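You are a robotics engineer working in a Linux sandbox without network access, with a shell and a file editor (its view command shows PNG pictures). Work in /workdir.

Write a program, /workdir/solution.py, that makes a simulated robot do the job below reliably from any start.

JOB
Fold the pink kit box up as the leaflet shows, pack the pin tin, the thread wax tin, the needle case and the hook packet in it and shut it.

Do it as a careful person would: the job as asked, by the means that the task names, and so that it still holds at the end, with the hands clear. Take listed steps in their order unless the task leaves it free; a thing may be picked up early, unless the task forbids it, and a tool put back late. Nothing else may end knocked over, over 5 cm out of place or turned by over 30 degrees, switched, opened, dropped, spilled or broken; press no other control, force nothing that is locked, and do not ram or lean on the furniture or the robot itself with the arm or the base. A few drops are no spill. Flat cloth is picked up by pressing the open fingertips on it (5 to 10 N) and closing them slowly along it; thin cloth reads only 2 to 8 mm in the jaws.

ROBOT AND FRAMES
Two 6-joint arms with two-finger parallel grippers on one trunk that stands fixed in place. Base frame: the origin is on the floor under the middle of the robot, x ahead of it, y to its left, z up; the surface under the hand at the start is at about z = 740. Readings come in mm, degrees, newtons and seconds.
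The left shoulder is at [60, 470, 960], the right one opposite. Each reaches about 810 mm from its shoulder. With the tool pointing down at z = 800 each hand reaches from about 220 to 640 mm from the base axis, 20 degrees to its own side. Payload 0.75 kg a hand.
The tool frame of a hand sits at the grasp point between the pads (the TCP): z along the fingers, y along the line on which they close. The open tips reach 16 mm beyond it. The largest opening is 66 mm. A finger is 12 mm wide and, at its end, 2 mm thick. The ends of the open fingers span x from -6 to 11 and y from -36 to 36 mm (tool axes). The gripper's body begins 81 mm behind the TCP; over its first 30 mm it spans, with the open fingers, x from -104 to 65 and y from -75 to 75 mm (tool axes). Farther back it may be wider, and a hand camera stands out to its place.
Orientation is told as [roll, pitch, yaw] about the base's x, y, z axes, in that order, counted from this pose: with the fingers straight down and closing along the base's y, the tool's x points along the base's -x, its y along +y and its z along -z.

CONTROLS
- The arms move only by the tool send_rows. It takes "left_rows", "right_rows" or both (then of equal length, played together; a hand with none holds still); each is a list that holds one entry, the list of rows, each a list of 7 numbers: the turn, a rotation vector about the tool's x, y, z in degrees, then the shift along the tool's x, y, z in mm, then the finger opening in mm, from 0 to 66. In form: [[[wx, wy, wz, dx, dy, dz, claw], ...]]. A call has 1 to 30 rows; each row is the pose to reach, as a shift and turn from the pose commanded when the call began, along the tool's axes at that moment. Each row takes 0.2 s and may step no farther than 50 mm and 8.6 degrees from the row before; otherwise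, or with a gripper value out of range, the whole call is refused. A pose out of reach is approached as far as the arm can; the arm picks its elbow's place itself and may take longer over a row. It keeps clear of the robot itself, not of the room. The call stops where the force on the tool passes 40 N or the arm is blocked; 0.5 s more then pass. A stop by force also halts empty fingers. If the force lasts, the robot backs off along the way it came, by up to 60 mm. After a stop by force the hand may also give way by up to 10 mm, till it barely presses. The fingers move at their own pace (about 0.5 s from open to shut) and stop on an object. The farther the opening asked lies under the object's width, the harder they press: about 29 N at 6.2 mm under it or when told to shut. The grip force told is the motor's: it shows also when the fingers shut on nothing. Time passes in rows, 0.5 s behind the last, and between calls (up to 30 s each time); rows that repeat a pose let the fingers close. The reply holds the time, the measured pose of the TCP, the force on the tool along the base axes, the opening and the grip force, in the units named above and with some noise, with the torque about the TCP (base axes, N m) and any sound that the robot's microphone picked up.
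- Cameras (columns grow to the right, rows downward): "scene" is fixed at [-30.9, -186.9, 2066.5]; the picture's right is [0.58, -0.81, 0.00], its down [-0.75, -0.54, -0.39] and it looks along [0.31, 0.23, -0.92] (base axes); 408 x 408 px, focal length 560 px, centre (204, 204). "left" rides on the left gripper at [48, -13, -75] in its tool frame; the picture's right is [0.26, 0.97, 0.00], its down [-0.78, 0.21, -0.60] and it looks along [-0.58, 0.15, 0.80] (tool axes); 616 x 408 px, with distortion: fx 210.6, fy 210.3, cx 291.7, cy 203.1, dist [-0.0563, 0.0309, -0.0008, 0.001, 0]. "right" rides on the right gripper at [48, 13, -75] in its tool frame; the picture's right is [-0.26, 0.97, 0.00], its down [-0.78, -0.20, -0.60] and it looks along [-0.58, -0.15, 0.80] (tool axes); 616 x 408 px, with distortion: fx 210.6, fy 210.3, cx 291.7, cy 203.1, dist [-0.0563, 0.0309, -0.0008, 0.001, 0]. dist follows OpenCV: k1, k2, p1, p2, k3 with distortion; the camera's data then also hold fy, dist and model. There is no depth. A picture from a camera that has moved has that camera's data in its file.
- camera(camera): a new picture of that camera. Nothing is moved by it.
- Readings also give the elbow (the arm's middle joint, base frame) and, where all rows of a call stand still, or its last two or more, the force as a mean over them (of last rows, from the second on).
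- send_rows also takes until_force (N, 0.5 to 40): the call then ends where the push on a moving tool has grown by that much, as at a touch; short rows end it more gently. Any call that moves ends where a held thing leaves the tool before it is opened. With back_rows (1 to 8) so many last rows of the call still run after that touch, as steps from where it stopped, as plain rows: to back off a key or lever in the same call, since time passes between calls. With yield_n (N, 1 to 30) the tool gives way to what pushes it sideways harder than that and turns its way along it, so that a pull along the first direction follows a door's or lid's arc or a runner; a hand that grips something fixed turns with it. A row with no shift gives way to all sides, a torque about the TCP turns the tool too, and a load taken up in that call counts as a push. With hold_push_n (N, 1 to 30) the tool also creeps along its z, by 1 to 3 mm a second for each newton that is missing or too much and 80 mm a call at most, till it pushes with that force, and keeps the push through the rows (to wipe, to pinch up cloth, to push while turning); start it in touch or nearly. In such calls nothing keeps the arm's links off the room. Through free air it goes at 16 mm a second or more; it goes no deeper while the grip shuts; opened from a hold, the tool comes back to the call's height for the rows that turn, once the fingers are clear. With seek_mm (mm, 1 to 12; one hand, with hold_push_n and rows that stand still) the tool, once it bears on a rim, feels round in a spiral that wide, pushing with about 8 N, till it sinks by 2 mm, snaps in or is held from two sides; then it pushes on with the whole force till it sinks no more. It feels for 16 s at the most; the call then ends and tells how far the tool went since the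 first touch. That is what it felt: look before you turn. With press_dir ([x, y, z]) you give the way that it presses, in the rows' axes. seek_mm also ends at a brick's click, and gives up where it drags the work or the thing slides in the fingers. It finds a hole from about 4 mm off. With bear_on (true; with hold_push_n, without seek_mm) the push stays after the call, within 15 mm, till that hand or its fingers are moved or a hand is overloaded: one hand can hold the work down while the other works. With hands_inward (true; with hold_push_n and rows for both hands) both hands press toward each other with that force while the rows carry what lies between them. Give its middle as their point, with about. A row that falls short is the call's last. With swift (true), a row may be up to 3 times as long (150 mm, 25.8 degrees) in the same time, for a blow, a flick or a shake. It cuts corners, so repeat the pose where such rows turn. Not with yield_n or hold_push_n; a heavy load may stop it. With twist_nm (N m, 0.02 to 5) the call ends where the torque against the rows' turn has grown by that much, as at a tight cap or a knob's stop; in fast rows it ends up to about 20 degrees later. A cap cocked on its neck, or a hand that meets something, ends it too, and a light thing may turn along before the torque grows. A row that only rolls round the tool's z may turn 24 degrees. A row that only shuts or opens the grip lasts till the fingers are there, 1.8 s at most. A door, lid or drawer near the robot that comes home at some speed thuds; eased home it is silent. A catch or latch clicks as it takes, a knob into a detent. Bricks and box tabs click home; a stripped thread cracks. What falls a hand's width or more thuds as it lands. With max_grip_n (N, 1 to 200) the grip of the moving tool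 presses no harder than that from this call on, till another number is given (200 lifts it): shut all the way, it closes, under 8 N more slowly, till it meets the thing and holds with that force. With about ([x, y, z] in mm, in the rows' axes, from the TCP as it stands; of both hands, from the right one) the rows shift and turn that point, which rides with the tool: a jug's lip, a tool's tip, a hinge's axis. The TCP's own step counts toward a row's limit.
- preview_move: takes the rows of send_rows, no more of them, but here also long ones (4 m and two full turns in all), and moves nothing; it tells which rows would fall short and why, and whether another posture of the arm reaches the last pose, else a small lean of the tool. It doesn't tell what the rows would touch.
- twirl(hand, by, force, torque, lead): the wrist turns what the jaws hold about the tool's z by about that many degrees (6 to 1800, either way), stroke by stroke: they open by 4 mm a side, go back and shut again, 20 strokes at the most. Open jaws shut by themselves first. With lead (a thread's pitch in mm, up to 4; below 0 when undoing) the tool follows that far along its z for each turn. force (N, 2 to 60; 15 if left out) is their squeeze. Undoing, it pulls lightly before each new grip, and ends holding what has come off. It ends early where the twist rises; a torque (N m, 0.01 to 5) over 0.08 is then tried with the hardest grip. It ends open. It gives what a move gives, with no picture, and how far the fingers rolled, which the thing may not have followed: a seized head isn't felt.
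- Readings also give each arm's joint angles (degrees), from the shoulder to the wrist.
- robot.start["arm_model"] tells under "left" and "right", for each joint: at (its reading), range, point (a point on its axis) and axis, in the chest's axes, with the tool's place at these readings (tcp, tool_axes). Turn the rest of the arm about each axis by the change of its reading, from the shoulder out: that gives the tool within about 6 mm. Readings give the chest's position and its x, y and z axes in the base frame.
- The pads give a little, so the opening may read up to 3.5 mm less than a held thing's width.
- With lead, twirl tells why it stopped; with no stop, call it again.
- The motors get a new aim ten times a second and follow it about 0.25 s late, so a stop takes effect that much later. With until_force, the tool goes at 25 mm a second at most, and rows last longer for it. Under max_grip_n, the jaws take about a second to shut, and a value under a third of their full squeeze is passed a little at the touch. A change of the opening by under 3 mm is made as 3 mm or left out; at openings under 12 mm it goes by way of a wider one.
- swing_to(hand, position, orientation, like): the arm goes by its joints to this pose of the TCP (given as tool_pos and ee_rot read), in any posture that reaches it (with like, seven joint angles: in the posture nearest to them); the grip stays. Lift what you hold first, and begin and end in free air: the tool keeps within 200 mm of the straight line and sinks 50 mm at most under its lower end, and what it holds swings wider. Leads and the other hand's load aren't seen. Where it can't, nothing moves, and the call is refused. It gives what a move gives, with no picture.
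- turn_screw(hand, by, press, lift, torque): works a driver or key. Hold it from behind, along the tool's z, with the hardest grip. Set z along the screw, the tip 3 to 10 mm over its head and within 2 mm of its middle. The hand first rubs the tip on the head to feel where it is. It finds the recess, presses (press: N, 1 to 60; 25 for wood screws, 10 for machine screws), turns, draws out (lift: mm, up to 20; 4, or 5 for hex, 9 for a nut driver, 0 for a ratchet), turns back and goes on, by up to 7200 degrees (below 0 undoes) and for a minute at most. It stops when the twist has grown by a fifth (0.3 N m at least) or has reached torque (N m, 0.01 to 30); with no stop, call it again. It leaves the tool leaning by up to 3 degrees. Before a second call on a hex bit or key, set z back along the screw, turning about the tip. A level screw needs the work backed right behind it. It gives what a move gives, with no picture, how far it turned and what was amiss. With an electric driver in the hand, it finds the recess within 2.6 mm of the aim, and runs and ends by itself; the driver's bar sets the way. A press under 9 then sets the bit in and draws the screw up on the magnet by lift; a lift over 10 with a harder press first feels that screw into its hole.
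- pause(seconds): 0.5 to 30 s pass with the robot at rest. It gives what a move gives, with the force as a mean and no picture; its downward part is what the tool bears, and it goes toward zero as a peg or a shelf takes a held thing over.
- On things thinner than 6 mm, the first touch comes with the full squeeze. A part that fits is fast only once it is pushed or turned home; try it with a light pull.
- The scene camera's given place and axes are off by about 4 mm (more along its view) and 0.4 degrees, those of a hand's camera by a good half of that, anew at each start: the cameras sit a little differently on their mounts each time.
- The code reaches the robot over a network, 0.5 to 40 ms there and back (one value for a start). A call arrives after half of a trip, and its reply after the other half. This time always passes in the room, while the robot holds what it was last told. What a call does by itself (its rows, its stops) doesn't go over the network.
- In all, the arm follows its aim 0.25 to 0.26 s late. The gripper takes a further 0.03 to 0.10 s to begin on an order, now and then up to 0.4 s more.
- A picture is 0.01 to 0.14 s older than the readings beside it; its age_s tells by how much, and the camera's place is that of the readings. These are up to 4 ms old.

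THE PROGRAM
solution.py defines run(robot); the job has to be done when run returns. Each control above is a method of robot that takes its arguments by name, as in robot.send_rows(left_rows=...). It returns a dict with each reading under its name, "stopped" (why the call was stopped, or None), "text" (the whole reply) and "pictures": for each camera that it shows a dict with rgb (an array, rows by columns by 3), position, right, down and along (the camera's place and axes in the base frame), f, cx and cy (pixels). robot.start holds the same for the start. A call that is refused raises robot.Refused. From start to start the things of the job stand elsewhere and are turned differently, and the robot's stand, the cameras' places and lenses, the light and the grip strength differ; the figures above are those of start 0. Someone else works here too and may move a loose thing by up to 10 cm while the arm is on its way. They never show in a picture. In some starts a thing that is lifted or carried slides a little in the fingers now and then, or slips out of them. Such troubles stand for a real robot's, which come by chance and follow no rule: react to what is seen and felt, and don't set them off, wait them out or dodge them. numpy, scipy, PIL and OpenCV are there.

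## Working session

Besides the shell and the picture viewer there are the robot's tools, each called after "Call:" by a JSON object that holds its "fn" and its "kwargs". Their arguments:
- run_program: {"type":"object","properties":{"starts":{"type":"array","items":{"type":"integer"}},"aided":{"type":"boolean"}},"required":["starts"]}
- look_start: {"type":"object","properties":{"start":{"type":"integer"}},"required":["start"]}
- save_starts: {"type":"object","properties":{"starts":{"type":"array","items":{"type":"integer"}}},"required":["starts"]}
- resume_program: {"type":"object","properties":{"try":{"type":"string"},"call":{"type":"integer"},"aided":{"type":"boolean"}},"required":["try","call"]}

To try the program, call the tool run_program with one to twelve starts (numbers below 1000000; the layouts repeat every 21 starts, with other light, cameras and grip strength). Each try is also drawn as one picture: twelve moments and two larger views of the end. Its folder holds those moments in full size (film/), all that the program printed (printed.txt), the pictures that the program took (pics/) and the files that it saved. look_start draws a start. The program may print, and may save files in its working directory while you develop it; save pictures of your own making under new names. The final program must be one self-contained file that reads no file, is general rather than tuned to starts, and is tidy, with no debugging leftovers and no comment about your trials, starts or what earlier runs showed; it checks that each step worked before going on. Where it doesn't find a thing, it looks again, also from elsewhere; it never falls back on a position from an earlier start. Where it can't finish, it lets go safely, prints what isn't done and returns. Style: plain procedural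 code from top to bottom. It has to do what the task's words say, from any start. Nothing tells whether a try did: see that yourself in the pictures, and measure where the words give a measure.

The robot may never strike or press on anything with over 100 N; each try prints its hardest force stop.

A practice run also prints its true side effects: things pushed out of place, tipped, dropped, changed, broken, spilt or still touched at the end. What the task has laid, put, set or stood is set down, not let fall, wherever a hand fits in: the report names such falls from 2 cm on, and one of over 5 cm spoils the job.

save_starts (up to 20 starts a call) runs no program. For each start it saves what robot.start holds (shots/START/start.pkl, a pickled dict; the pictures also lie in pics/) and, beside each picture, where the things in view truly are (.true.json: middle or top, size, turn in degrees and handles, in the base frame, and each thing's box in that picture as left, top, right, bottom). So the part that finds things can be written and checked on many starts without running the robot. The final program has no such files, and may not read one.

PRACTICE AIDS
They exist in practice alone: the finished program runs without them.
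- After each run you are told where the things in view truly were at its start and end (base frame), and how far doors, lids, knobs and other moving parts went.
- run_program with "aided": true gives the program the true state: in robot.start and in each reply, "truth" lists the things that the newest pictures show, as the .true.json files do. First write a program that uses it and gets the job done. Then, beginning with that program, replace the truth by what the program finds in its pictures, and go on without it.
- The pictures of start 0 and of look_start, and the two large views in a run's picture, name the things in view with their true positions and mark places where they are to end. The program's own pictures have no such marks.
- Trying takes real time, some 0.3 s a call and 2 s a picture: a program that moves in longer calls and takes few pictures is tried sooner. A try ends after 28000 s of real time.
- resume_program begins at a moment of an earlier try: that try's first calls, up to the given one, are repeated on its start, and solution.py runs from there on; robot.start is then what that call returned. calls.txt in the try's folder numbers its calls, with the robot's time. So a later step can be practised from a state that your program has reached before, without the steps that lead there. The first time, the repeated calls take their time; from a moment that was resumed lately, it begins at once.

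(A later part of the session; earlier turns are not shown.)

```bash
cd /workdir; ls; ls src dev; wc -l src/* dev/*; cat src/a_head.py
```

```text
dev
pics
runs
shots
solution.py
src
start0
view
dev:
base0.py
cal0.py
cal1.py
common.py
e.py
kin.py
lib.py
mk.py
rect.py
servo.py
shape.py
sheet.py
stiff.py
v0.py

src:
a_head.py
b_vision.py
c_motion.py
d_strokes.py
dbg.py
  239 src/a_head.py
  251 src/b_vision.py
  201 src/c_motion.py
   88 src/d_strokes.py
   61 src/dbg.py
   55 dev/base0.py
   29 dev/cal0.py
   38 dev/cal1.py
   22 dev/common.py
   48 dev/e.py
   28 dev/kin.py
    8 dev/lib.py
    8 dev/mk.py
   15 dev/rect.py
   14 dev/servo.py
   16 dev/shape.py
   10 dev/sheet.py
   20 dev/stiff.py
  101 dev/v0.py
 1252 total
"""Fold the pink kit box, pack the four notions in it and shut it."""
from collections import namedtuple
from itertools import product

import cv2
import numpy as np
from scipy.ndimage import map_coordinates
from scipy.spatial import cKDTree
from scipy.spatial.distance import cdist
from scipy.spatial.transform import Rotation

TABLE = 740.0
HANDS = ("left", "right")
UP = np.array([0.0, 0.0, 1.0])


class Trouble(Exception):
    """A step did not work and cannot be mended."""


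# ---------------------------------------------------------------- geometry

def vec(*parts):
    return np.array(parts, float)


def unit(v):
    return np.asarray(v, float) / np.linalg.norm(v)


def turn(rotvec):
    """Rotation matrix of a rotation vector in degrees."""
    return cv2.Rodrigues(np.radians(np.asarray(rotvec, float)))[0]


def rotvec(R):
    return Rotation.from_matrix(R).as_rotvec(degrees=True)


def rot_y(deg):
    c, s = np.cos(np.radians(deg)), np.sin(np.radians(deg))
    return np.array([[c, 0, s], [0, 1, 0], [-s, 0, c]])


def rot_z(deg):
    c, s = np.cos(np.radians(deg)), np.sin(np.radians(deg))
    return np.array([[c, -s, 0], [s, c, 0], [0, 0, 1]])


def wrap(deg):
    return (deg + 180) % 360 - 180


def tool_axes(along, closing):
    """Tool axes with the fingers along one direction, closing as near as may be along another."""
    z = unit(along)
    y = unit(closing - z * (z @ closing))
    return np.stack([np.cross(y, z), y, z], 1)


# ---------------------------------------------------------------- the arms

SIDE = {"left": 1, "right": -1}
UPPER_ARM, ELBOW_OFFSET, FOREARM, WRIST = 300.0, 59.55, 300.0, 199.7


def shoulder(hand):
    return vec(60, 470 * SIDE[hand], 960)


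def forward(hand, q):
    """Pose of the TCP at the six joint angles q."""
    s = -SIDE[hand]
    upper = rot_z(s * q[0]) @ rot_y(q[1])
    fore = upper @ rot_y(q[2])
    R = fore @ rot_z(s * q[3]) @ rot_y(q[4]) @ rot_z(s * q[5])
    return shoulder(hand) + upper @ vec(ELBOW_OFFSET, 0, UPPER_ARM) + FOREARM * fore[:, 2] + WRIST * R[:, 2], R


def inverse(hand, p, R):
    """Joint angles for a pose of the TCP; beyond reach, those of the stretched arm."""
    s = -SIDE[hand]
    w = p - WRIST * R[:, 2] - shoulder(hand)
    upper, offset = np.hypot(UPPER_ARM, ELBOW_OFFSET), np.arctan2(ELBOW_OFFSET, UPPER_ARM)
    bend = np.arccos(np.clip((w @ w - upper ** 2 - FOREARM ** 2) / (2 * upper * FOREARM), -1, 1))
    lift = np.arctan2(np.hypot(w[0], w[1]), w[2]) - np.arctan2(FOREARM * np.sin(bend), upper + FOREARM * np.cos(bend))
    waist, lift, elbow = np.degrees([np.arctan2(w[1], w[0]), lift - offset, bend + offset])
    M = (rot_z(waist) @ rot_y(lift + elbow)).T @ R
    roll, pitch, spin = np.degrees([np.arctan2(M[1, 2], M[0, 2]), np.arccos(np.clip(M[2, 2], -1, 1)),
                                    np.arctan2(M[2, 1], -M[2, 0])])
    return vec(s * waist, lift, elbow, s * roll, pitch, s * spin)


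def joint_margin(hand, p, R):
    """Degrees by which a pose stays inside the joint ranges and away from the arm's singular postures."""
    q = inverse(hand, p, R)
    return min(68 - q[1], (q[2] - 22) / 2, 170 - q[2], 170 - abs(q[3]), q[4] - 10, 124 - q[4], 172 - abs(q[5]))


# ---------------------------------------------------------------- the hands

TIP = vec(2.8, 0, 16)


def fingertip(finger, claw):
    """Middle of a fingertip's inner edge in the tool frame; finger is +1 or -1, or 0 for the point between them."""
    return TIP + vec(0, finger * claw / 2, 0)


def finger_edges(finger, claw):
    """Points along the four long edges of a finger, or of both."""
    tip = np.array([(-2, 0, 16), (7.5, 0, 16), (-2, 2.3, 16), (7.5, 2.3, 16)])
    root = np.array([(-23, 3, -44), (27, 3, -44), (-20, 27, -44), (22, 27, -44)])
    points = (tip + (root - tip) * np.linspace(0, 1, 61)[:, None, None]).reshape(-1, 3) + vec(0, claw / 2, 0)
    return np.vstack([points * [1, s, 1] for s in ([finger] if finger else [-1, 1])])


FINGER_BALLS = np.array([(2.8, 1.5, 12, 5), (2.8, 4, 0, 9), (8, 8, -15, 11), (-4, 8, -15, 11), (14, 14, -38, 16),
                         (-12, 14, -38, 16), (8, 15, -60, 18), (-8, 15, -60, 18)])
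BODY_BALLS = np.array([(x, y, -82, 20) for x in (-10, 10) for y in (-62, -35, 0, 35, 62)] + [
    (-12, 0, -113, 33), (-55, 0, -120, 16), (-80, 0, -115, 30), (-100, 0, -112, 31), (50, 13, -79, 18),
    (50, -13, -79, 18), (0, 0, -150, 38), (0, 0, -195, 40)])
FINGERS = 2 * len(FINGER_BALLS)


def hand_balls(hand, p, R, claw):
    """Centres and radii of balls that cover the fingers (they come first), the gripper and the forearm."""
    finger = FINGER_BALLS + [0, claw / 2, 0, 0]
    balls = np.vstack([finger, finger * [1, -1, 1, 1], BODY_BALLS])
    q = inverse(hand, p, R)
    forearm = rot_z(-SIDE[hand] * q[0]) @ rot_y(q[1] + q[2])[:, 2]
    return (np.vstack([balls[:, :3] @ R.T + p, p - WRIST * R[:, 2] - np.outer([50, 100, 150, 200], forearm)]),
            np.r_[balls[:, 3], 32, 32, 35, 35])


def gap_between(a, b):
    return (cdist(a[0], b[0]) - a[1][:, None] - b[1]).min()


# ---------------------------------------------------------------- the blank

CARD = 2.8


def both_halves(half):
    return half + [(-x, y) for x, y in half[::-1]]


def blank_panels():
    """Each panel's parent, a point of its crease, its direction from the crease and its outline, lying flat.

    The box frame has its origin under the middle of the floor and its y toward the lid."""
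    panels = {
        "floor": (None, None, None, both_halves([(96.4, -71.6), (96.4, 71.6)])),
        "front": ("floor", (0, -71.6), (0, -1), both_halves([(96.4, -119.7), (96.4, -71.6)])),
        "rim": ("front", (0, -119.7), (0, -1), both_halves([(94.2, -126.4), (94.6, -119.7)])),
        "inner": ("rim", (0, -126.4), (0, -1), both_halves(
            [(36, -170.9), (37.7, -173.7), (69.8, -173.7), (71.5, -170.9), (91.4, -170.9), (94.2, -126.4)])),
        "back": ("floor", (0, 71.6), (0, 1), both_halves([(96.4, 71.6), (96.4, 119.7)])),
        "lid": ("back", (0, 119.7), (0, 1), both_halves([(92, 119.7), (92, 252.7)])),
        "flap": ("lid", (0, 252.7), (0, 1), both_halves([(87.8, 252.7), (76.3, 292.2)]))}
    pairs = {
        "side": ("floor", (96.4, 0), (1, 0), [(96.4, -68.3), (144.4, -68.3), (144.4, 68.3), (96.4, 68.3)]),
        "front ear": ("side", (0, -68.3), (0, -1),
                      [(99.7, -126.6), (133, -126.6), (142.9, -106.7), (142.9, -68.3), (99.7, -68.3)]),
        "back ear": ("side", (0, 68.3), (0, 1),
                     [(99.7, 68.3), (142.9, 68.3), (142.9, 103.3), (133, 122.6), (99.7, 122.6)]),
        "wing": ("lid", (92, 0), (1, 0),
                 [(92, 124.3), (102, 127.5), (109.5, 132.7), (116, 140), (132.2, 171), (132.2, 229.6), (92, 245.8)])}
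    for s in (-1, 1):
        for name, (parent, crease, way, outline) in pairs.items():
            panels[name, s] = ((parent, s) if parent in pairs else parent, (s * crease[0], crease[1]),
                               (s * way[0], way[1]), [(s * x, y) for x, y in outline][::s])
    return panels


PANELS = blank_panels()
NAMES = list(PANELS)
INDEX = {name: i for i, name in enumerate(NAMES)}


def blank_samples():
    """A map of the flat blank (half millimetres), and points with tangents along every panel's outline."""
    layout = np.full((1000, 640), -1, np.int16)
    rows = []
    for i, name in enumerate(NAMES):
        outline = np.array(PANELS[name][3], float)
        cv2.fillPoly(layout, [np.round((outline + [160, 190]) * 32).astype(np.int32)], i, shift=4)
        for a, b in zip(outline, np.roll(outline, -1, 0)):
            n = max(1, int(np.linalg.norm(b - a) / 2))
            rows += [(i, *(a + (b - a) * (k + 0.5) / n), 0, *unit(b - a), 0) for k in range(n)]
    rows = np.array(rows)
    return layout, rows[:, 0].astype(int), rows[:, 1:4], rows[:, 4:7]


def carried_by(name):
    return [] if name == "floor" else [name] + carried_by(PANELS[name][0])


LAYOUT, EDGE_PANEL, EDGE_POINT, EDGE_TANGENT = blank_samples()
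MOVED_BY = np.array([[crease in carried_by(name) for crease in NAMES] for name in NAMES])


def panel_frames(angles):
    """For each panel the turn and shift that take it from the flat blank to its place in the box frame."""
    R, t = np.zeros((len(NAMES), 3, 3)), np.zeros((len(NAMES), 3))
    R[0], t[0] = np.eye(3), UP * CARD / 2
    for i in range(1, len(NAMES)):
        parent, crease, way, _ = PANELS[NAMES[i]]
        j, fold, c = INDEX[parent], turn(vec(way[1], -way[0], 0) * angles[i]), vec(*crease, 0)
        R[i], t[i] = R[j] @ fold, t[j] + R[j] @ (c - fold @ c)
    return R, t


def panel_at(x, y):
    """Number of the panel at points of the flat blank, or -1."""
    return LAYOUT[np.clip((y + 190) * 2 + 0.5, 0, 999).astype(int), np.clip((x + 160) * 2 + 0.5, 0, 639).astype(int)]


def cast(frames, origin, rays):
    """How far along each ray it first meets the card (inf where it does not)."""
    depth = np.full(len(rays), np.inf)
    for i, (R, t) in enumerate(zip(*frames)):
        o, d = (origin - t) @ R, rays @ R
        for face in (-CARD / 2, CARD / 2):
            k = (face - o[2]) / np.where(abs(d[:, 2]) < 1e-9, 1e-9, d[:, 2])
            hit = (panel_at(o[0] + k * d[:, 0], o[1] + k * d[:, 1]) == i) & (k > 0)
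            depth = np.where(hit, np.minimum(depth, k), depth)
    return depth



def card_cloud(angles):
    """Points that cover the card, in the box frame."""
    x, y = (grid.ravel() for grid in np.meshgrid(np.arange(-144, 145, 6.0), np.arange(-170, 292, 6.0)))
    panel = np.r_[panel_at(x, y), EDGE_PANEL[::2]]
    flat = np.vstack([np.c_[x, y, 0 * x], EDGE_POINT[::2]])[panel >= 0]
    R, t = panel_frames(angles)
    return np.einsum("nij,nj->ni", R[panel[panel >= 0]], flat) + t[panel[panel >= 0]]
```

```bash
cd /workdir; cat src/b_vision.py
```

```text
# ---------------------------------------------------------------- pictures

def camera_given(picture):
    axes = np.stack([picture["right"], picture["down"], picture["along"]], 1)
    return np.array(picture["position"], float), Rotation.from_matrix(axes).as_matrix()


def lens(picture):
    K = np.array([[picture["f"], 0, picture["cx"] - 0.5], [0, picture.get("fy", picture["f"]), picture["cy"] - 0.5],
                  [0, 0, 1]])
    return K, np.array(picture.get("dist", np.zeros(5)), float)


def undistort(picture, pixels):
    """Pixels as points of the ideal image plane, one unit before the camera."""
    if len(pixels) == 0:
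        return np.zeros((0, 2))
    pixels = np.array(pixels, float).reshape(-1, 1, 2)
    return cv2.undistortPointsIter(pixels, *lens(picture), None, None, (3, 15, 1e-4)).reshape(-1, 2)


def colours(picture):
    """The smoothed picture and its log ratios red/green and blue/green, balanced on the cutting mat."""
    image = cv2.GaussianBlur(picture["rgb"].astype(np.float32), (0, 0), 0.9) + 2
    red, blue = np.log(image[..., 0] / image[..., 1]), np.log(image[..., 2] / image[..., 1])
    mat = (red < -0.25) & (red > -0.65) & (blue < -0.1) & (blue > -0.45) & (image[..., 1] > 50)
    if mat.sum() > 1500:
        red, blue = red - np.median(red[mat]) - 0.44, blue - np.median(blue[mat]) - 0.23
    return image, red, blue


def card_and_mat(image, red, blue):
    card = (red > 0.14) & (red < 0.6) & (blue > -0.12) & (blue < 0.13) & (image[..., 0] > 70)
    return card, (red < -0.17) & (blue < -0.08) & (image[..., 1] > 35)


def find_edges(picture, layer, least, bright, dark):
    """Edges of a layer between two masks, on the ideal image plane, with normals toward the dark side."""
    gx, gy = (cv2.Sobel(layer, cv2.CV_32F, *d) / 8 for d in ((1, 0), (0, 1)))
    strength = np.hypot(gx, gy)
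    rows, cols = (i + 4 for i in np.nonzero(strength[4:-4, 4:-4] > least))
    pixels, peak = np.stack([cols, rows], 1).astype(float), strength[rows, cols]
    normals = -np.stack([gx[rows, cols], gy[rows, cols]], 1) / peak[:, None]

    def beside(values, step, order=0):
        return map_coordinates(values, (pixels + step * normals).T[::-1], order=order, mode="nearest")

    before, after = beside(strength, -1, 1), beside(strength, 1, 1)
    keep = (peak > before) & (peak >= after) & beside(bright, -2.5) & beside(dark, 2.5)
    shift = 0.5 * (before - after) / np.minimum(before - 2 * peak + after, -1e-6)
    pixels, normals = (pixels + shift[:, None] * normals)[keep], normals[keep]
    points = undistort(picture, pixels)
    along = undistort(picture, pixels + normals[:, ::-1] * [-1, 1]) - points
    return points, along[:, ::-1] * [1, -1] / np.linalg.norm(along, axis=1, keepdims=True)


def card_edges(picture):
    image, red, blue = colours(picture)
    return find_edges(picture, image[..., 0], 5, *card_and_mat(image, red, blue))


# ---------------------------------------------------------------- the estimate
# One Gaussian estimate holds the box's pose, its crease angles, and the errors of the arms and cameras.

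def state_slots():
    sizes = {"box": 6, "creases": len(NAMES), "scene": 6}
    for hand in HANDS:
        sizes.update({(hand, "offset"): 6, (hand, "play"): 6, (hand, "mount"): 6, (hand, "sag"): 2})
    ends = np.cumsum(list(sizes.values()))
    return {name: np.arange(end - n, end) for (name, n), end in zip(sizes.items(), ends)}, ends[-1]


SLOT, STATE_SIZE = state_slots()
PLAY = vec(0.3, 0.15, 0.2, 0.3, 0.3, 0.35)
state = {}


def begin_estimate(start):
    spread = np.zeros(STATE_SIZE)
    spread[SLOT["box"]] = [30, 30, 0.1, 0.03, 0.03, 8]
    spread[SLOT["creases"]] = 0.1
    spread[SLOT["scene"]] = [4, 4, 7, 0.4, 0.4, 0.4]
    for hand in HANDS:
        spread[SLOT[hand, "offset"]] = [1.5, 1.5, 1.5, 3, 3, 3]
        spread[SLOT[hand, "play"]] = PLAY
        spread[SLOT[hand, "mount"]] = [2, 2, 3.5, 0.3, 0.3, 0.3]
        spread[SLOT[hand, "sag"]] = 0.7
        p, R = read_pose(start, hand)
        o, C = camera_given(start["pictures"][hand])
        state["mount", hand] = (o - p) @ R, R.T @ C
    state["mean"], state["cov"] = np.zeros(STATE_SIZE), np.diag(spread ** 2)


def read_pose(reply, hand):
    R = Rotation.from_euler("xyz", reply[hand + "_ee_rot"], degrees=True).as_matrix()
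    return np.array(reply[hand + "_tool_pos"], float), R @ np.diag([-1.0, 1.0, -1.0])


def reset(slots, mean, spread):
    """Forget what is known of some entries of the estimate."""
    state["cov"][slots, :] = state["cov"][:, slots] = 0
    state["mean"][slots], state["cov"][slots, slots] = mean, np.square(spread)


def loosen(slots, spread):
    state["cov"][slots, slots] += np.square(spread)


def joint_error(hand, q, x):
    """True minus read joint angles."""
    error = x[SLOT[hand, "offset"]] + x[SLOT[hand, "play"]]
    error[1:3] += x[SLOT[hand, "sag"]] * (np.sin(np.radians([q[1] + 11, q[1] + q[2]])) - 0.8)
    return error


def true_from_read(hand, p, R, x=None):
    q = inverse(hand, p, R)
    return forward(hand, q + joint_error(hand, q, state["mean"] if x is None else x))


def box_pose(x=None):
    box = (state["mean"] if x is None else x)[SLOT["box"]]
    return box[:3] + UP * TABLE, turn([box[3], box[4], 0]) @ rot_z(box[5])


def angle(name):
    return state["mean"][SLOT["creases"][INDEX[name]]]


def creases(changed=()):
    """All crease angles, some of them changed."""
    angles = state["mean"][SLOT["creases"]].copy()
    for name, value in dict(changed).items():
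        angles[INDEX[name]] = value
    return angles


def camera_pose(view, x=None):
    """Where the camera of a view truly was."""
    x = state["mean"] if x is None else x
    if view["camera"] == "scene":
        (o, C), error = camera_given(view["picture"]), x[SLOT["scene"]]
        return o + error[:3], turn(error[3:]) @ C
    hand = view["camera"]
    (p, R), (o, C), error = true_from_read(hand, *view["read"], x), state["mount", hand], x[SLOT[hand, "mount"]]
    return p + R @ (o + error[:3]), R @ turn(error[3:]) @ C


def camera_in_box(view, x):
    (o, C), (b, B) = camera_pose(view, x), box_pose(x)
    return (o - b) @ B, B.T @ C


def camera_jacobian(view, x):
    """How the camera's place and axes in the box frame change with the estimate."""
    camera = view["camera"]
    own = [SLOT["scene"]] if camera == "scene" else [SLOT[camera, part] for part in ("offset", "mount", "sag")]
    o, C = camera_in_box(view, x)
    J = np.zeros((6, STATE_SIZE))
    for i in np.concatenate([SLOT["box"], *own]):
        o1, C1 = camera_in_box(view, x + 0.01 * (np.arange(STATE_SIZE) == i))
        W = C1 @ C.T
        J[:, i] = np.r_[o1 - o, W[2, 1], W[0, 2], W[1, 0]] / 0.01
    if camera != "scene":
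        J[:, SLOT[camera, "play"]] = J[:, SLOT[camera, "offset"]]
    return J


def model_outline(frames, o, C, f):
    """The box's outline as a camera sees it: panels, points in the box frame, image points and outward normals."""
    R, t = frames[0][EDGE_PANEL], frames[1][EDGE_PANEL]
    eye = np.einsum("nij,ni->nj", R, o - t) - EDGE_POINT
    rim_seen = eye[:, 0] * EDGE_TANGENT[:, 1] - eye[:, 1] * EDGE_TANGENT[:, 0] > 0
    flat = EDGE_POINT + np.outer(np.sign(eye[:, 2]) * np.where(rim_seen, -1, 1), UP * CARD / 2)
    points = np.einsum("nij,nj->ni", R, flat) + t
    seen, tangent = (points - o) @ C, np.einsum("nij,nj->ni", R, EDGE_TANGENT) @ C
    image = seen[:, :2] / np.maximum(seen[:, 2:], 1)
    along = tangent[:, :2] - image * tangent[:, 2:]
    normals = along[:, ::-1] * [-1, 1] * np.sign(eye[:, 2:]) / (np.linalg.norm(along, axis=1, keepdims=True) + 1e-9)
    k = np.nonzero((seen[:, 2] > 20) & (abs(image) < 2.2).all(1))[0]
    k = k[np.isinf(cast(frames, o, np.c_[image[k] + normals[k] * 1.5 / f, np.ones(len(k))] @ C.T))]
    return EDGE_PANEL[k], points[k], image[k], normals[k]


def edge_residuals(view, x, reach):
    """Match the view's edges to the model: residuals (pixels), their Jacobian, and which of them matched."""
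    (edge, edge_normal), f = view["edges"], view["picture"]["f"]
    frames = panel_frames(x[SLOT["creases"]])
    o, C = camera_in_box(view, x)
    panel, points, image, normals = model_outline(frames, o, C, f)
    if len(panel) == 0 or len(edge) == 0:
        return np.zeros(0), np.zeros((0, STATE_SIZE)), np.zeros(0, bool)
    gap, j = cKDTree(np.c_[image * f, normals * reach]).query(np.c_[edge * f, edge_normal * reach])
    panel, points, image, normals = panel[j], points[j], image[j], normals[j]
    gradient = np.c_[normals, -(normals * image).sum(1)] @ C.T * f / ((points - o) @ C[:, 2:])
    J = np.c_[-gradient, np.cross(gradient, points - o)] @ camera_jacobian(view, x)
    for i in range(1, len(NAMES)):
        _, crease, way, _ = PANELS[NAMES[i]]
        axis, pivot = frames[0][i] @ vec(way[1], -way[0], 0), frames[0][i] @ vec(*crease, 0) + frames[1][i]
        J[:, SLOT["creases"][i]] = np.radians(np.cross(points - pivot, gradient) @ axis) * MOVED_BY[panel, i]
    return ((image - edge) * normals).sum(1) * f, J, gap < reach


def fit_view(view, x=None, scales=(16, 10, 6, 4, 2.5, 1.5, 1, 1)):
    """The estimate as one view would change it: mean, covariance, and the number of edge points explained."""
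    prior, information = state["mean"], np.linalg.inv(state["cov"])
    x = (prior if x is None else x).copy()
    for scale in scales:
        residual, J, matched = edge_residuals(view, x, 3 * scale + 6)
        weight = matched / (1 + (residual / scale) ** 2) ** 2 / (10 * scale ** 2)
        H = information + J.T @ (J * weight[:, None])
        x -= np.linalg.solve(H, J.T @ (weight * residual) + information @ (x - prior))
    return x, np.linalg.inv(H), int((matched & (abs(residual) < 1.5)).sum())


def fit_fingers(hand, picture, claw):
    """Learn where a hand's camera sits from the outline of the fingertips; tells whether they were made out."""
    image = colours(picture)[0]
    dark = (image.max(2) < 110) & (np.ptp(image, axis=2) < 22)
    edge, edge_normal = find_edges(picture, image.mean(2), 5, ~dark, dark)
    corners = np.array([(-9.7, 2.2, -6), (-2, 0, 16), (7.5, 0, 16), (7.5, 3.2, 16), (12.1, 12.2, -6)]) + [0, claw / 2, 0]
    lines = [(s, corners[i] * [1, s, 1], corners[i + 1] * [1, s, 1]) for s in (-1, 1) for i in (0, 1, 3)]
    points = np.vstack([np.linspace(a, b, 24)[2:-2] for _, a, b in lines])
    tangents = np.repeat([s * (b - a) for s, a, b in lines], 20, 0)
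    (o, C), slots, f = state["mount", hand], SLOT[hand, "mount"], picture["f"]
    prior, information, x = state["mean"], np.linalg.inv(state["cov"]), state["mean"].copy()
    for scale in (8, 5, 3, 2, 1, 1):
        eye, axes = o + x[slots[:3]], turn(x[slots[3:]]) @ C
        seen, tangent = (points - eye) @ axes, tangents @ axes
        image = seen[:, :2] / seen[:, 2:]
        normals = (tangent[:, :2] - image * tangent[:, 2:])[:, ::-1] * [-1, 1]
        normals /= np.linalg.norm(normals, axis=1, keepdims=True)
        gap, j = cKDTree(np.c_[edge * f, edge_normal * 25]).query(np.c_[image * f, normals * 25])
        residual = ((image - edge[j]) * normals).sum(1) * f
        gradient = np.c_[normals, -(normals * image).sum(1)] @ axes.T * f / seen[:, 2:]
        J = np.zeros((len(points), STATE_SIZE))
        J[:, slots] = np.c_[-gradient, np.radians(np.cross(gradient, points - eye))]
        weight = (gap < 3 * scale + 3) / (1 + (residual / scale) ** 2) ** 2 / (3 * scale ** 2)
        H = information + J.T @ (J * weight[:, None])
        x -= np.linalg.solve(H, J.T @ (weight * residual) + information @ (x - prior))
    found = ((gap < 5) & (abs(residual) < 1)).reshape(6, -1).mean(1).min() > 0.4
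    if found:
        state["mean"], state["cov"] = x, np.linalg.inv(H)
    return found


def make_view(camera, picture, reply):
    return {"camera": camera, "picture": picture, "edges": card_edges(picture),
            "read": None if camera == "scene" else read_pose(reply, camera)}
```

```bash
cd /workdir; cat src/c_motion.py src/d_strokes.py
```

```text
# ---------------------------------------------------------------- moving
# The joints are springs with friction: each is led by its friction's width in the way it is going,
# and aimed beyond its place by as much as makes the fingertips push with the force that is wanted.

FRICTION = vec(0.12, 0.88, 0.38, 0.2, 0.27, 0.2)
STIFFNESS = vec(145, 210, 320, 35, 80, 8)
Pose = namedtuple("Pose", "p R claw force", defaults=(np.zeros(3),))


def begin(robot):
    state.clear()
    state["robot"], state["reply"] = robot, robot.start
    for hand in HANDS:
        restart_command(hand)
        state["claw", hand] = float(np.clip(robot.start[hand + "_gripper_width"], 0, 66))
    begin_estimate(robot.start)


def read_joints(hand):
    return inverse(hand, *read_pose(state["reply"], hand))


def restart_command(hand):
    state["command", hand] = read_pose(state["reply"], hand)
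    state["aim", hand], state["force", hand] = read_joints(hand), np.zeros(3)
    state["lead", hand], state["bias", hand] = np.zeros(6), np.zeros(6)


def hand_pose(hand):
    """Where the hand truly is."""
    return Pose(*true_from_read(hand, *read_pose(state["reply"], hand)), state["reply"][hand + "_gripper_width"])


def aimed_pose(hand):
    """Where the hand was last sent."""
    return Pose(*true_from_read(hand, *forward(hand, state["aim", hand])), state["claw", hand], state["force", hand])


def joints_for(hand, pose):
    """The joint readings at which the hand truly has this pose."""
    q = inverse(hand, pose.p, pose.R)
    return q - joint_error(hand, q - joint_error(hand, q, state["mean"]), state["mean"])


def give(hand, q, force):
    """By how many degrees each joint gives while the fingertips push with this force."""
    if not force.any():
        return np.zeros(6)
    tips = [p + R @ TIP for p, R in (forward(hand, q + step) for step in np.vstack([np.zeros(6), np.eye(6) / 100]))]
    return np.degrees(np.degrees((tips[1:] - tips[0]) @ force / 10) / STIFFNESS)


def between(a, b, step, degrees):
    """Evenly spaced poses from a (left out) to b."""
    swing = rotvec(a.R.T @ b.R)
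    n = int(np.ceil(max(1e-6, np.linalg.norm(b.p - a.p) / step, np.linalg.norm(swing) / degrees,
                        np.linalg.norm(b.force - a.force) / 4)))
    return [Pose(a.p + (b.p - a.p) * k, a.R @ turn(swing * k), a.claw + (b.claw - a.claw) * k,
                 a.force + (b.force - a.force) * k) for k in np.arange(1, n + 1) / n]


def send(tracks, **options):
    """Play tracks of (joint readings, opening, force) for one hand or both; tells whether they ran to the end."""
    rows = {hand: [Pose(*state["command", hand], state["claw", hand])] for hand in tracks}
    last = {hand: state["aim", hand] + give(hand, state["aim", hand], state["force", hand]) for hand in tracks}
    for k in range(max(map(len, tracks.values()))):
        steps = {}
        for hand, track in tracks.items():
            q, claw, force = track[min(k, len(track) - 1)]
            state["aim", hand], state["claw", hand], state["force", hand] = q, float(np.clip(claw, 0, 66)), force
            q = q + give(hand, q, force)
            state["lead", hand], last[hand] = np.clip(state["lead", hand] + 12 * (q - last[hand]), -FRICTION, FRICTION), q
            target = Pose(*forward(hand, q + state["lead", hand] - state["bias", hand]), state["claw", hand])
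            steps[hand] = between(rows[hand][-1], target, 48, 8.4)
        for hand, poses in steps.items():
            rows[hand] += poses + poses[-1:] * (max(map(len, steps.values())) - len(poses))
    for hand in tracks:
        reset(SLOT[hand, "play"], 0, PLAY)
    for first in range(1, len(rows[hand]), 30):
        arguments = {}
        for hand in tracks:
            (p, R), part = state["command", hand], rows[hand][first:first + 30]
            arguments[hand + "_rows"] = [[np.r_[rotvec(R.T @ row.R), (row.p - p) @ R, np.clip(row.claw, 0, 66)].tolist()
                                          for row in part]]
            state["command", hand] = part[-1][:2]
        state["reply"] = state["robot"].send_rows(**arguments, **options)
        if state["reply"]["stopped"] or "commanded pose is now" in state["reply"]["text"]:
            for hand in tracks:
                restart_command(hand)
            return False
    return True


def line_track(hand, poses, step, degrees=4):
    last, track = aimed_pose(hand), []
    for pose in poses:
        track += [(joints_for(hand, at), at.claw, at.force) for at in between(last, pose, step, degrees)]
        last = pose
    return track


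def move(hand, *poses, step=10, **options):
    """Move along straight lines."""
    return send({hand: line_track(hand, poses, step)}, **options)


def joint_path(hand, poses):
    """Poses along a way that is straight in the joints between the given ones."""
    path = []
    for a, b in zip(poses, poses[1:]):
        q0, q1 = inverse(hand, a.p, a.R), inverse(hand, b.p, b.R)
        rough = [forward(hand, q0 + (q1 - q0) * k / 6) for k in range(7)]
        n = 1 + int(sum(max(np.linalg.norm(v[0] - u[0]) / 30, np.linalg.norm(rotvec(u[1].T @ v[1])) / 7)
                        for u, v in zip(rough, rough[1:])))
        path += [Pose(*forward(hand, q0 + (q1 - q0) * k), a.claw + (b.claw - a.claw) * k) for k in np.arange(1, n + 1) / n]
    return path


def swing(hand, *poses):
    """Move through free air, ending gently."""
    path = joint_path(hand, [aimed_pose(hand), *poses])
    path[-1:] = between(([aimed_pose(hand)] + path)[-2], path[-1], 10, 3)
    done = send({hand: [(joints_for(hand, pose), pose.claw, pose.force) for pose in path]})
    if done:
        state["bias", hand] += 0.5 * (read_joints(hand) - state["aim", hand])
    return done


def set_claw(hand, claw, **options):
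    return send({hand: [(state["aim", hand], claw, state["force", hand])] * 2}, **options)


def look(camera):
    view = make_view(camera, state["robot"].camera(camera=camera)["pictures"][camera], state["reply"])
    state["mean"], state["cov"], view["explained"] = fit_view(view)
    return view


# ---------------------------------------------------------------- finding room

PLATFORM_EDGE, PLATFORM_TOP = 183.0, 835.0
LEAFLET_FOOT, LEAFLET_FACE, LEAFLET_HALF = vec(615, 0, TABLE), vec(-0.84, 0, 0.545), 240.0


def other(hand):
    return HANDS[hand == "left"]


def leaning(spin, lean, toward):
    """Tool axes: the fingers down, turned by spin, then tipped by lean so that they point toward a heading."""
    return turn(rot_z(toward) @ vec(0, -lean, 0)) @ rot_z(spin) @ np.diag([-1.0, 1.0, -1.0])


def parked(hand):
    return Pose(vec(270, 370 * SIDE[hand], 1010), leaning(0, 0, 0), 66)


def room_around(balls):
    """Clearance from the robot's platform and the leaflet, and of all but the fingers from the table."""
    c, r = balls
    platform = np.hypot(np.maximum(c[:, 0] - PLATFORM_EDGE, 0), np.maximum(c[:, 2] - PLATFORM_TOP, 0)) - r
    leaflet = np.maximum((c - LEAFLET_FOOT) @ LEAFLET_FACE, abs(c[:, 1]) - LEAFLET_HALF) - r
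    return min(platform.min(), leaflet.min(), (c[:, 2] - r)[FINGERS:].min() - TABLE)


def card_tree(*shapes):
    """A search tree over the raised card, as it is now and with other crease angles."""
    b, B = box_pose()
    cloud = np.vstack([card_cloud(angles) for angles in (creases(), *shapes)])
    return cKDTree(np.vstack([cloud[cloud[:, 2] > 6], -100 * UP]) @ B.T + b)


def room_from_card(balls, tree, first=0):
    return (tree.query(balls[0][first:])[0] - balls[1][first:]).min()


def travel(hand, pose):
    """Bring a hand through free air to a pose, by the most direct way that has room."""
    start, tree = aimed_pose(hand)._replace(force=np.zeros(3)), card_tree()
    rest = hand_balls(other(hand), *hand_pose(other(hand))[:3])

    def room(at):
        balls = hand_balls(hand, *at[:3])
        low = (balls[0][:, 2] - balls[1]).min() - TABLE - 30 * (at.p[1] > 130)
        return min(room_around(balls), gap_between(balls, rest) - 8, room_from_card(balls, tree), low,
                   4 * joint_margin(hand, at.p, at.R) + 25)

    def via(at, rise, out):
        return at._replace(p=at.p + UP * rise + unit((shoulder(hand) - at.p) * [1, 1, 0]) * out)

    ways = [[pose]] + [[via(start, *shift), via(pose, *shift), pose] for shift in (
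        (40, 0), (80, 0), (50, 60), (120, 30), (110, 110), (200, 60))]
    ways += [[via(start, *shift), parked(hand), via(pose, *shift), pose] for shift in ((60, 20), (150, 40))]
    enough, best = min(18, room(start) - 1, room(pose) - 1), (-np.inf, None)
    for way in ways:
        best = max(best, (min(map(room, joint_path(hand, [start, *way]))), way), key=lambda entry: entry[0])
        if best[0] >= enough:
            break
    return swing(hand, *best[1])


# ---------------------------------------------------------------- strokes

CREASE_MOMENT = 1.2
HOLDING_FORCE = 15.0


def from_box(p, R, claw, force=np.zeros(3)):
    """A pose that is given in the box frame."""
    b, B = box_pose()
    return Pose(b + B @ p, B @ R, claw, B @ force)


def tip_at(point, R, finger, claw, force=np.zeros(3)):
    """The pose with a fingertip over a point of the box frame and its lowest corner at that point's height."""
    p = point - R @ fingertip(finger, claw)
    p[2] = point[2] - (finger_edges(finger, claw) @ R[2]).min()
    return from_box(p, R, claw, force)


def touching(angles, name, spot, R, finger, claw, push, face=-1):
    """The pose in which a finger pushes on a panel's outer (-1) or inner face, its tip over a spot of the blank."""
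    F, t = (part[INDEX[name]] for part in panel_frames(angles))
    points = (finger_edges(finger, claw) - fingertip(finger, claw)) @ R.T @ F + vec(*spot, 0)
    depth = np.max(-face * points[panel_at(points[:, 0], points[:, 1]) == INDEX[name], 2], initial=0)
    tip = F @ vec(*spot, face * (CARD / 2 + depth)) + t
    return from_box(tip - R @ fingertip(finger, claw), R, claw, -face * push * F[:, 2])


def scoop_axes(outward, lean, tilt, finger):
    """Tool axes with one finger outside an edge, its inner face leaning back from it and tilted along it."""
    return turn(outward * tilt) @ turn(np.cross(UP, outward) * lean) @ tool_axes(-UP, finger * outward)


def merit(hand, poses, tree, first):
    """The least room that some poses leave, and the balls that they fill."""
    worst, filled = 25.0, []
    for pose in poses:
        worst = min(worst, 2 * joint_margin(hand, pose.p, pose.R) + 6)
        if worst < -10:
            return worst, None
        filled.append(hand_balls(hand, *pose[:3]))
        worst = min(worst, room_around(filled[-1]) + 5, room_from_card(filled[-1], tree, first) + 5)
    return worst, (np.vstack([c for c, _ in filled]), np.concatenate([r for _, r in filled]))


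def ranked(hand, options, tree, first, count):
    """The best of some options (cost, label, poses), as (worth, room, balls, hand, label)."""
    rated = [(room - cost, room, balls, hand, label) for cost, label, poses in options
             for room, balls in [merit(hand, poses, tree, first)] if balls is not None]
    return sorted(rated, key=lambda entry: -entry[0])[:count]


def hold_options(hand, spots):
    b, B = box_pose()
    heading = np.degrees(np.arctan2(*((b - shoulder(hand)) @ B)[1::-1]))
    for k, spot in enumerate(spots):
        for lean, toward in [(0, 0)] + list(product((15, 25, 35, 45), (-60, -30, 0, 30, 60))):
            for spin in range(0, 360, 45):
                R = leaning(spin, lean, heading + toward)
                yield k + lean / 15, (spot, R), [tip_at(vec(*spot, CARD), R, 0, 0)]


def team(options, spots, shapes):
    """Choose a working hand with one of the options, and a place among the spots for the other to hold the card."""
    tree, best = card_tree(*shapes), (-np.inf, None)
    for hand in HANDS:
        works = ranked(hand, options, tree, FINGERS, 24)
        holds = ranked(other(hand), hold_options(other(hand), spots), tree, 0, 100) if works else []
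        for work, hold in product(works, holds):
            cost = work[1] - work[0] + hold[1] - hold[0]
            if min(work[1], hold[1]) - cost > best[0]:
                room = min(work[1], hold[1], 0.7 * gap_between(work[2], hold[2]))
                best = max(best, (room - cost, (hand, work[4], hold[4], room)), key=lambda entry: entry[0])
    return best[1]


def hold_down(hand, spot, R):
    """Press shut fingertips on a spot of the flat card."""
    travel(hand, tip_at(vec(*spot, 45), R, 0, 0))
    move(hand, tip_at(vec(*spot, 10), R, 0, 0), tip_at(vec(*spot, CARD), R, 0, 0, -5 * UP))
    move(hand, hand_pose(hand)._replace(claw=0, force=-HOLDING_FORCE * UP))


def let_up(hand, rise=50):
    here = hand_pose(hand)._replace(claw=state["claw", hand])
    move(hand, here, here._replace(p=here.p + UP * rise), step=15)
```

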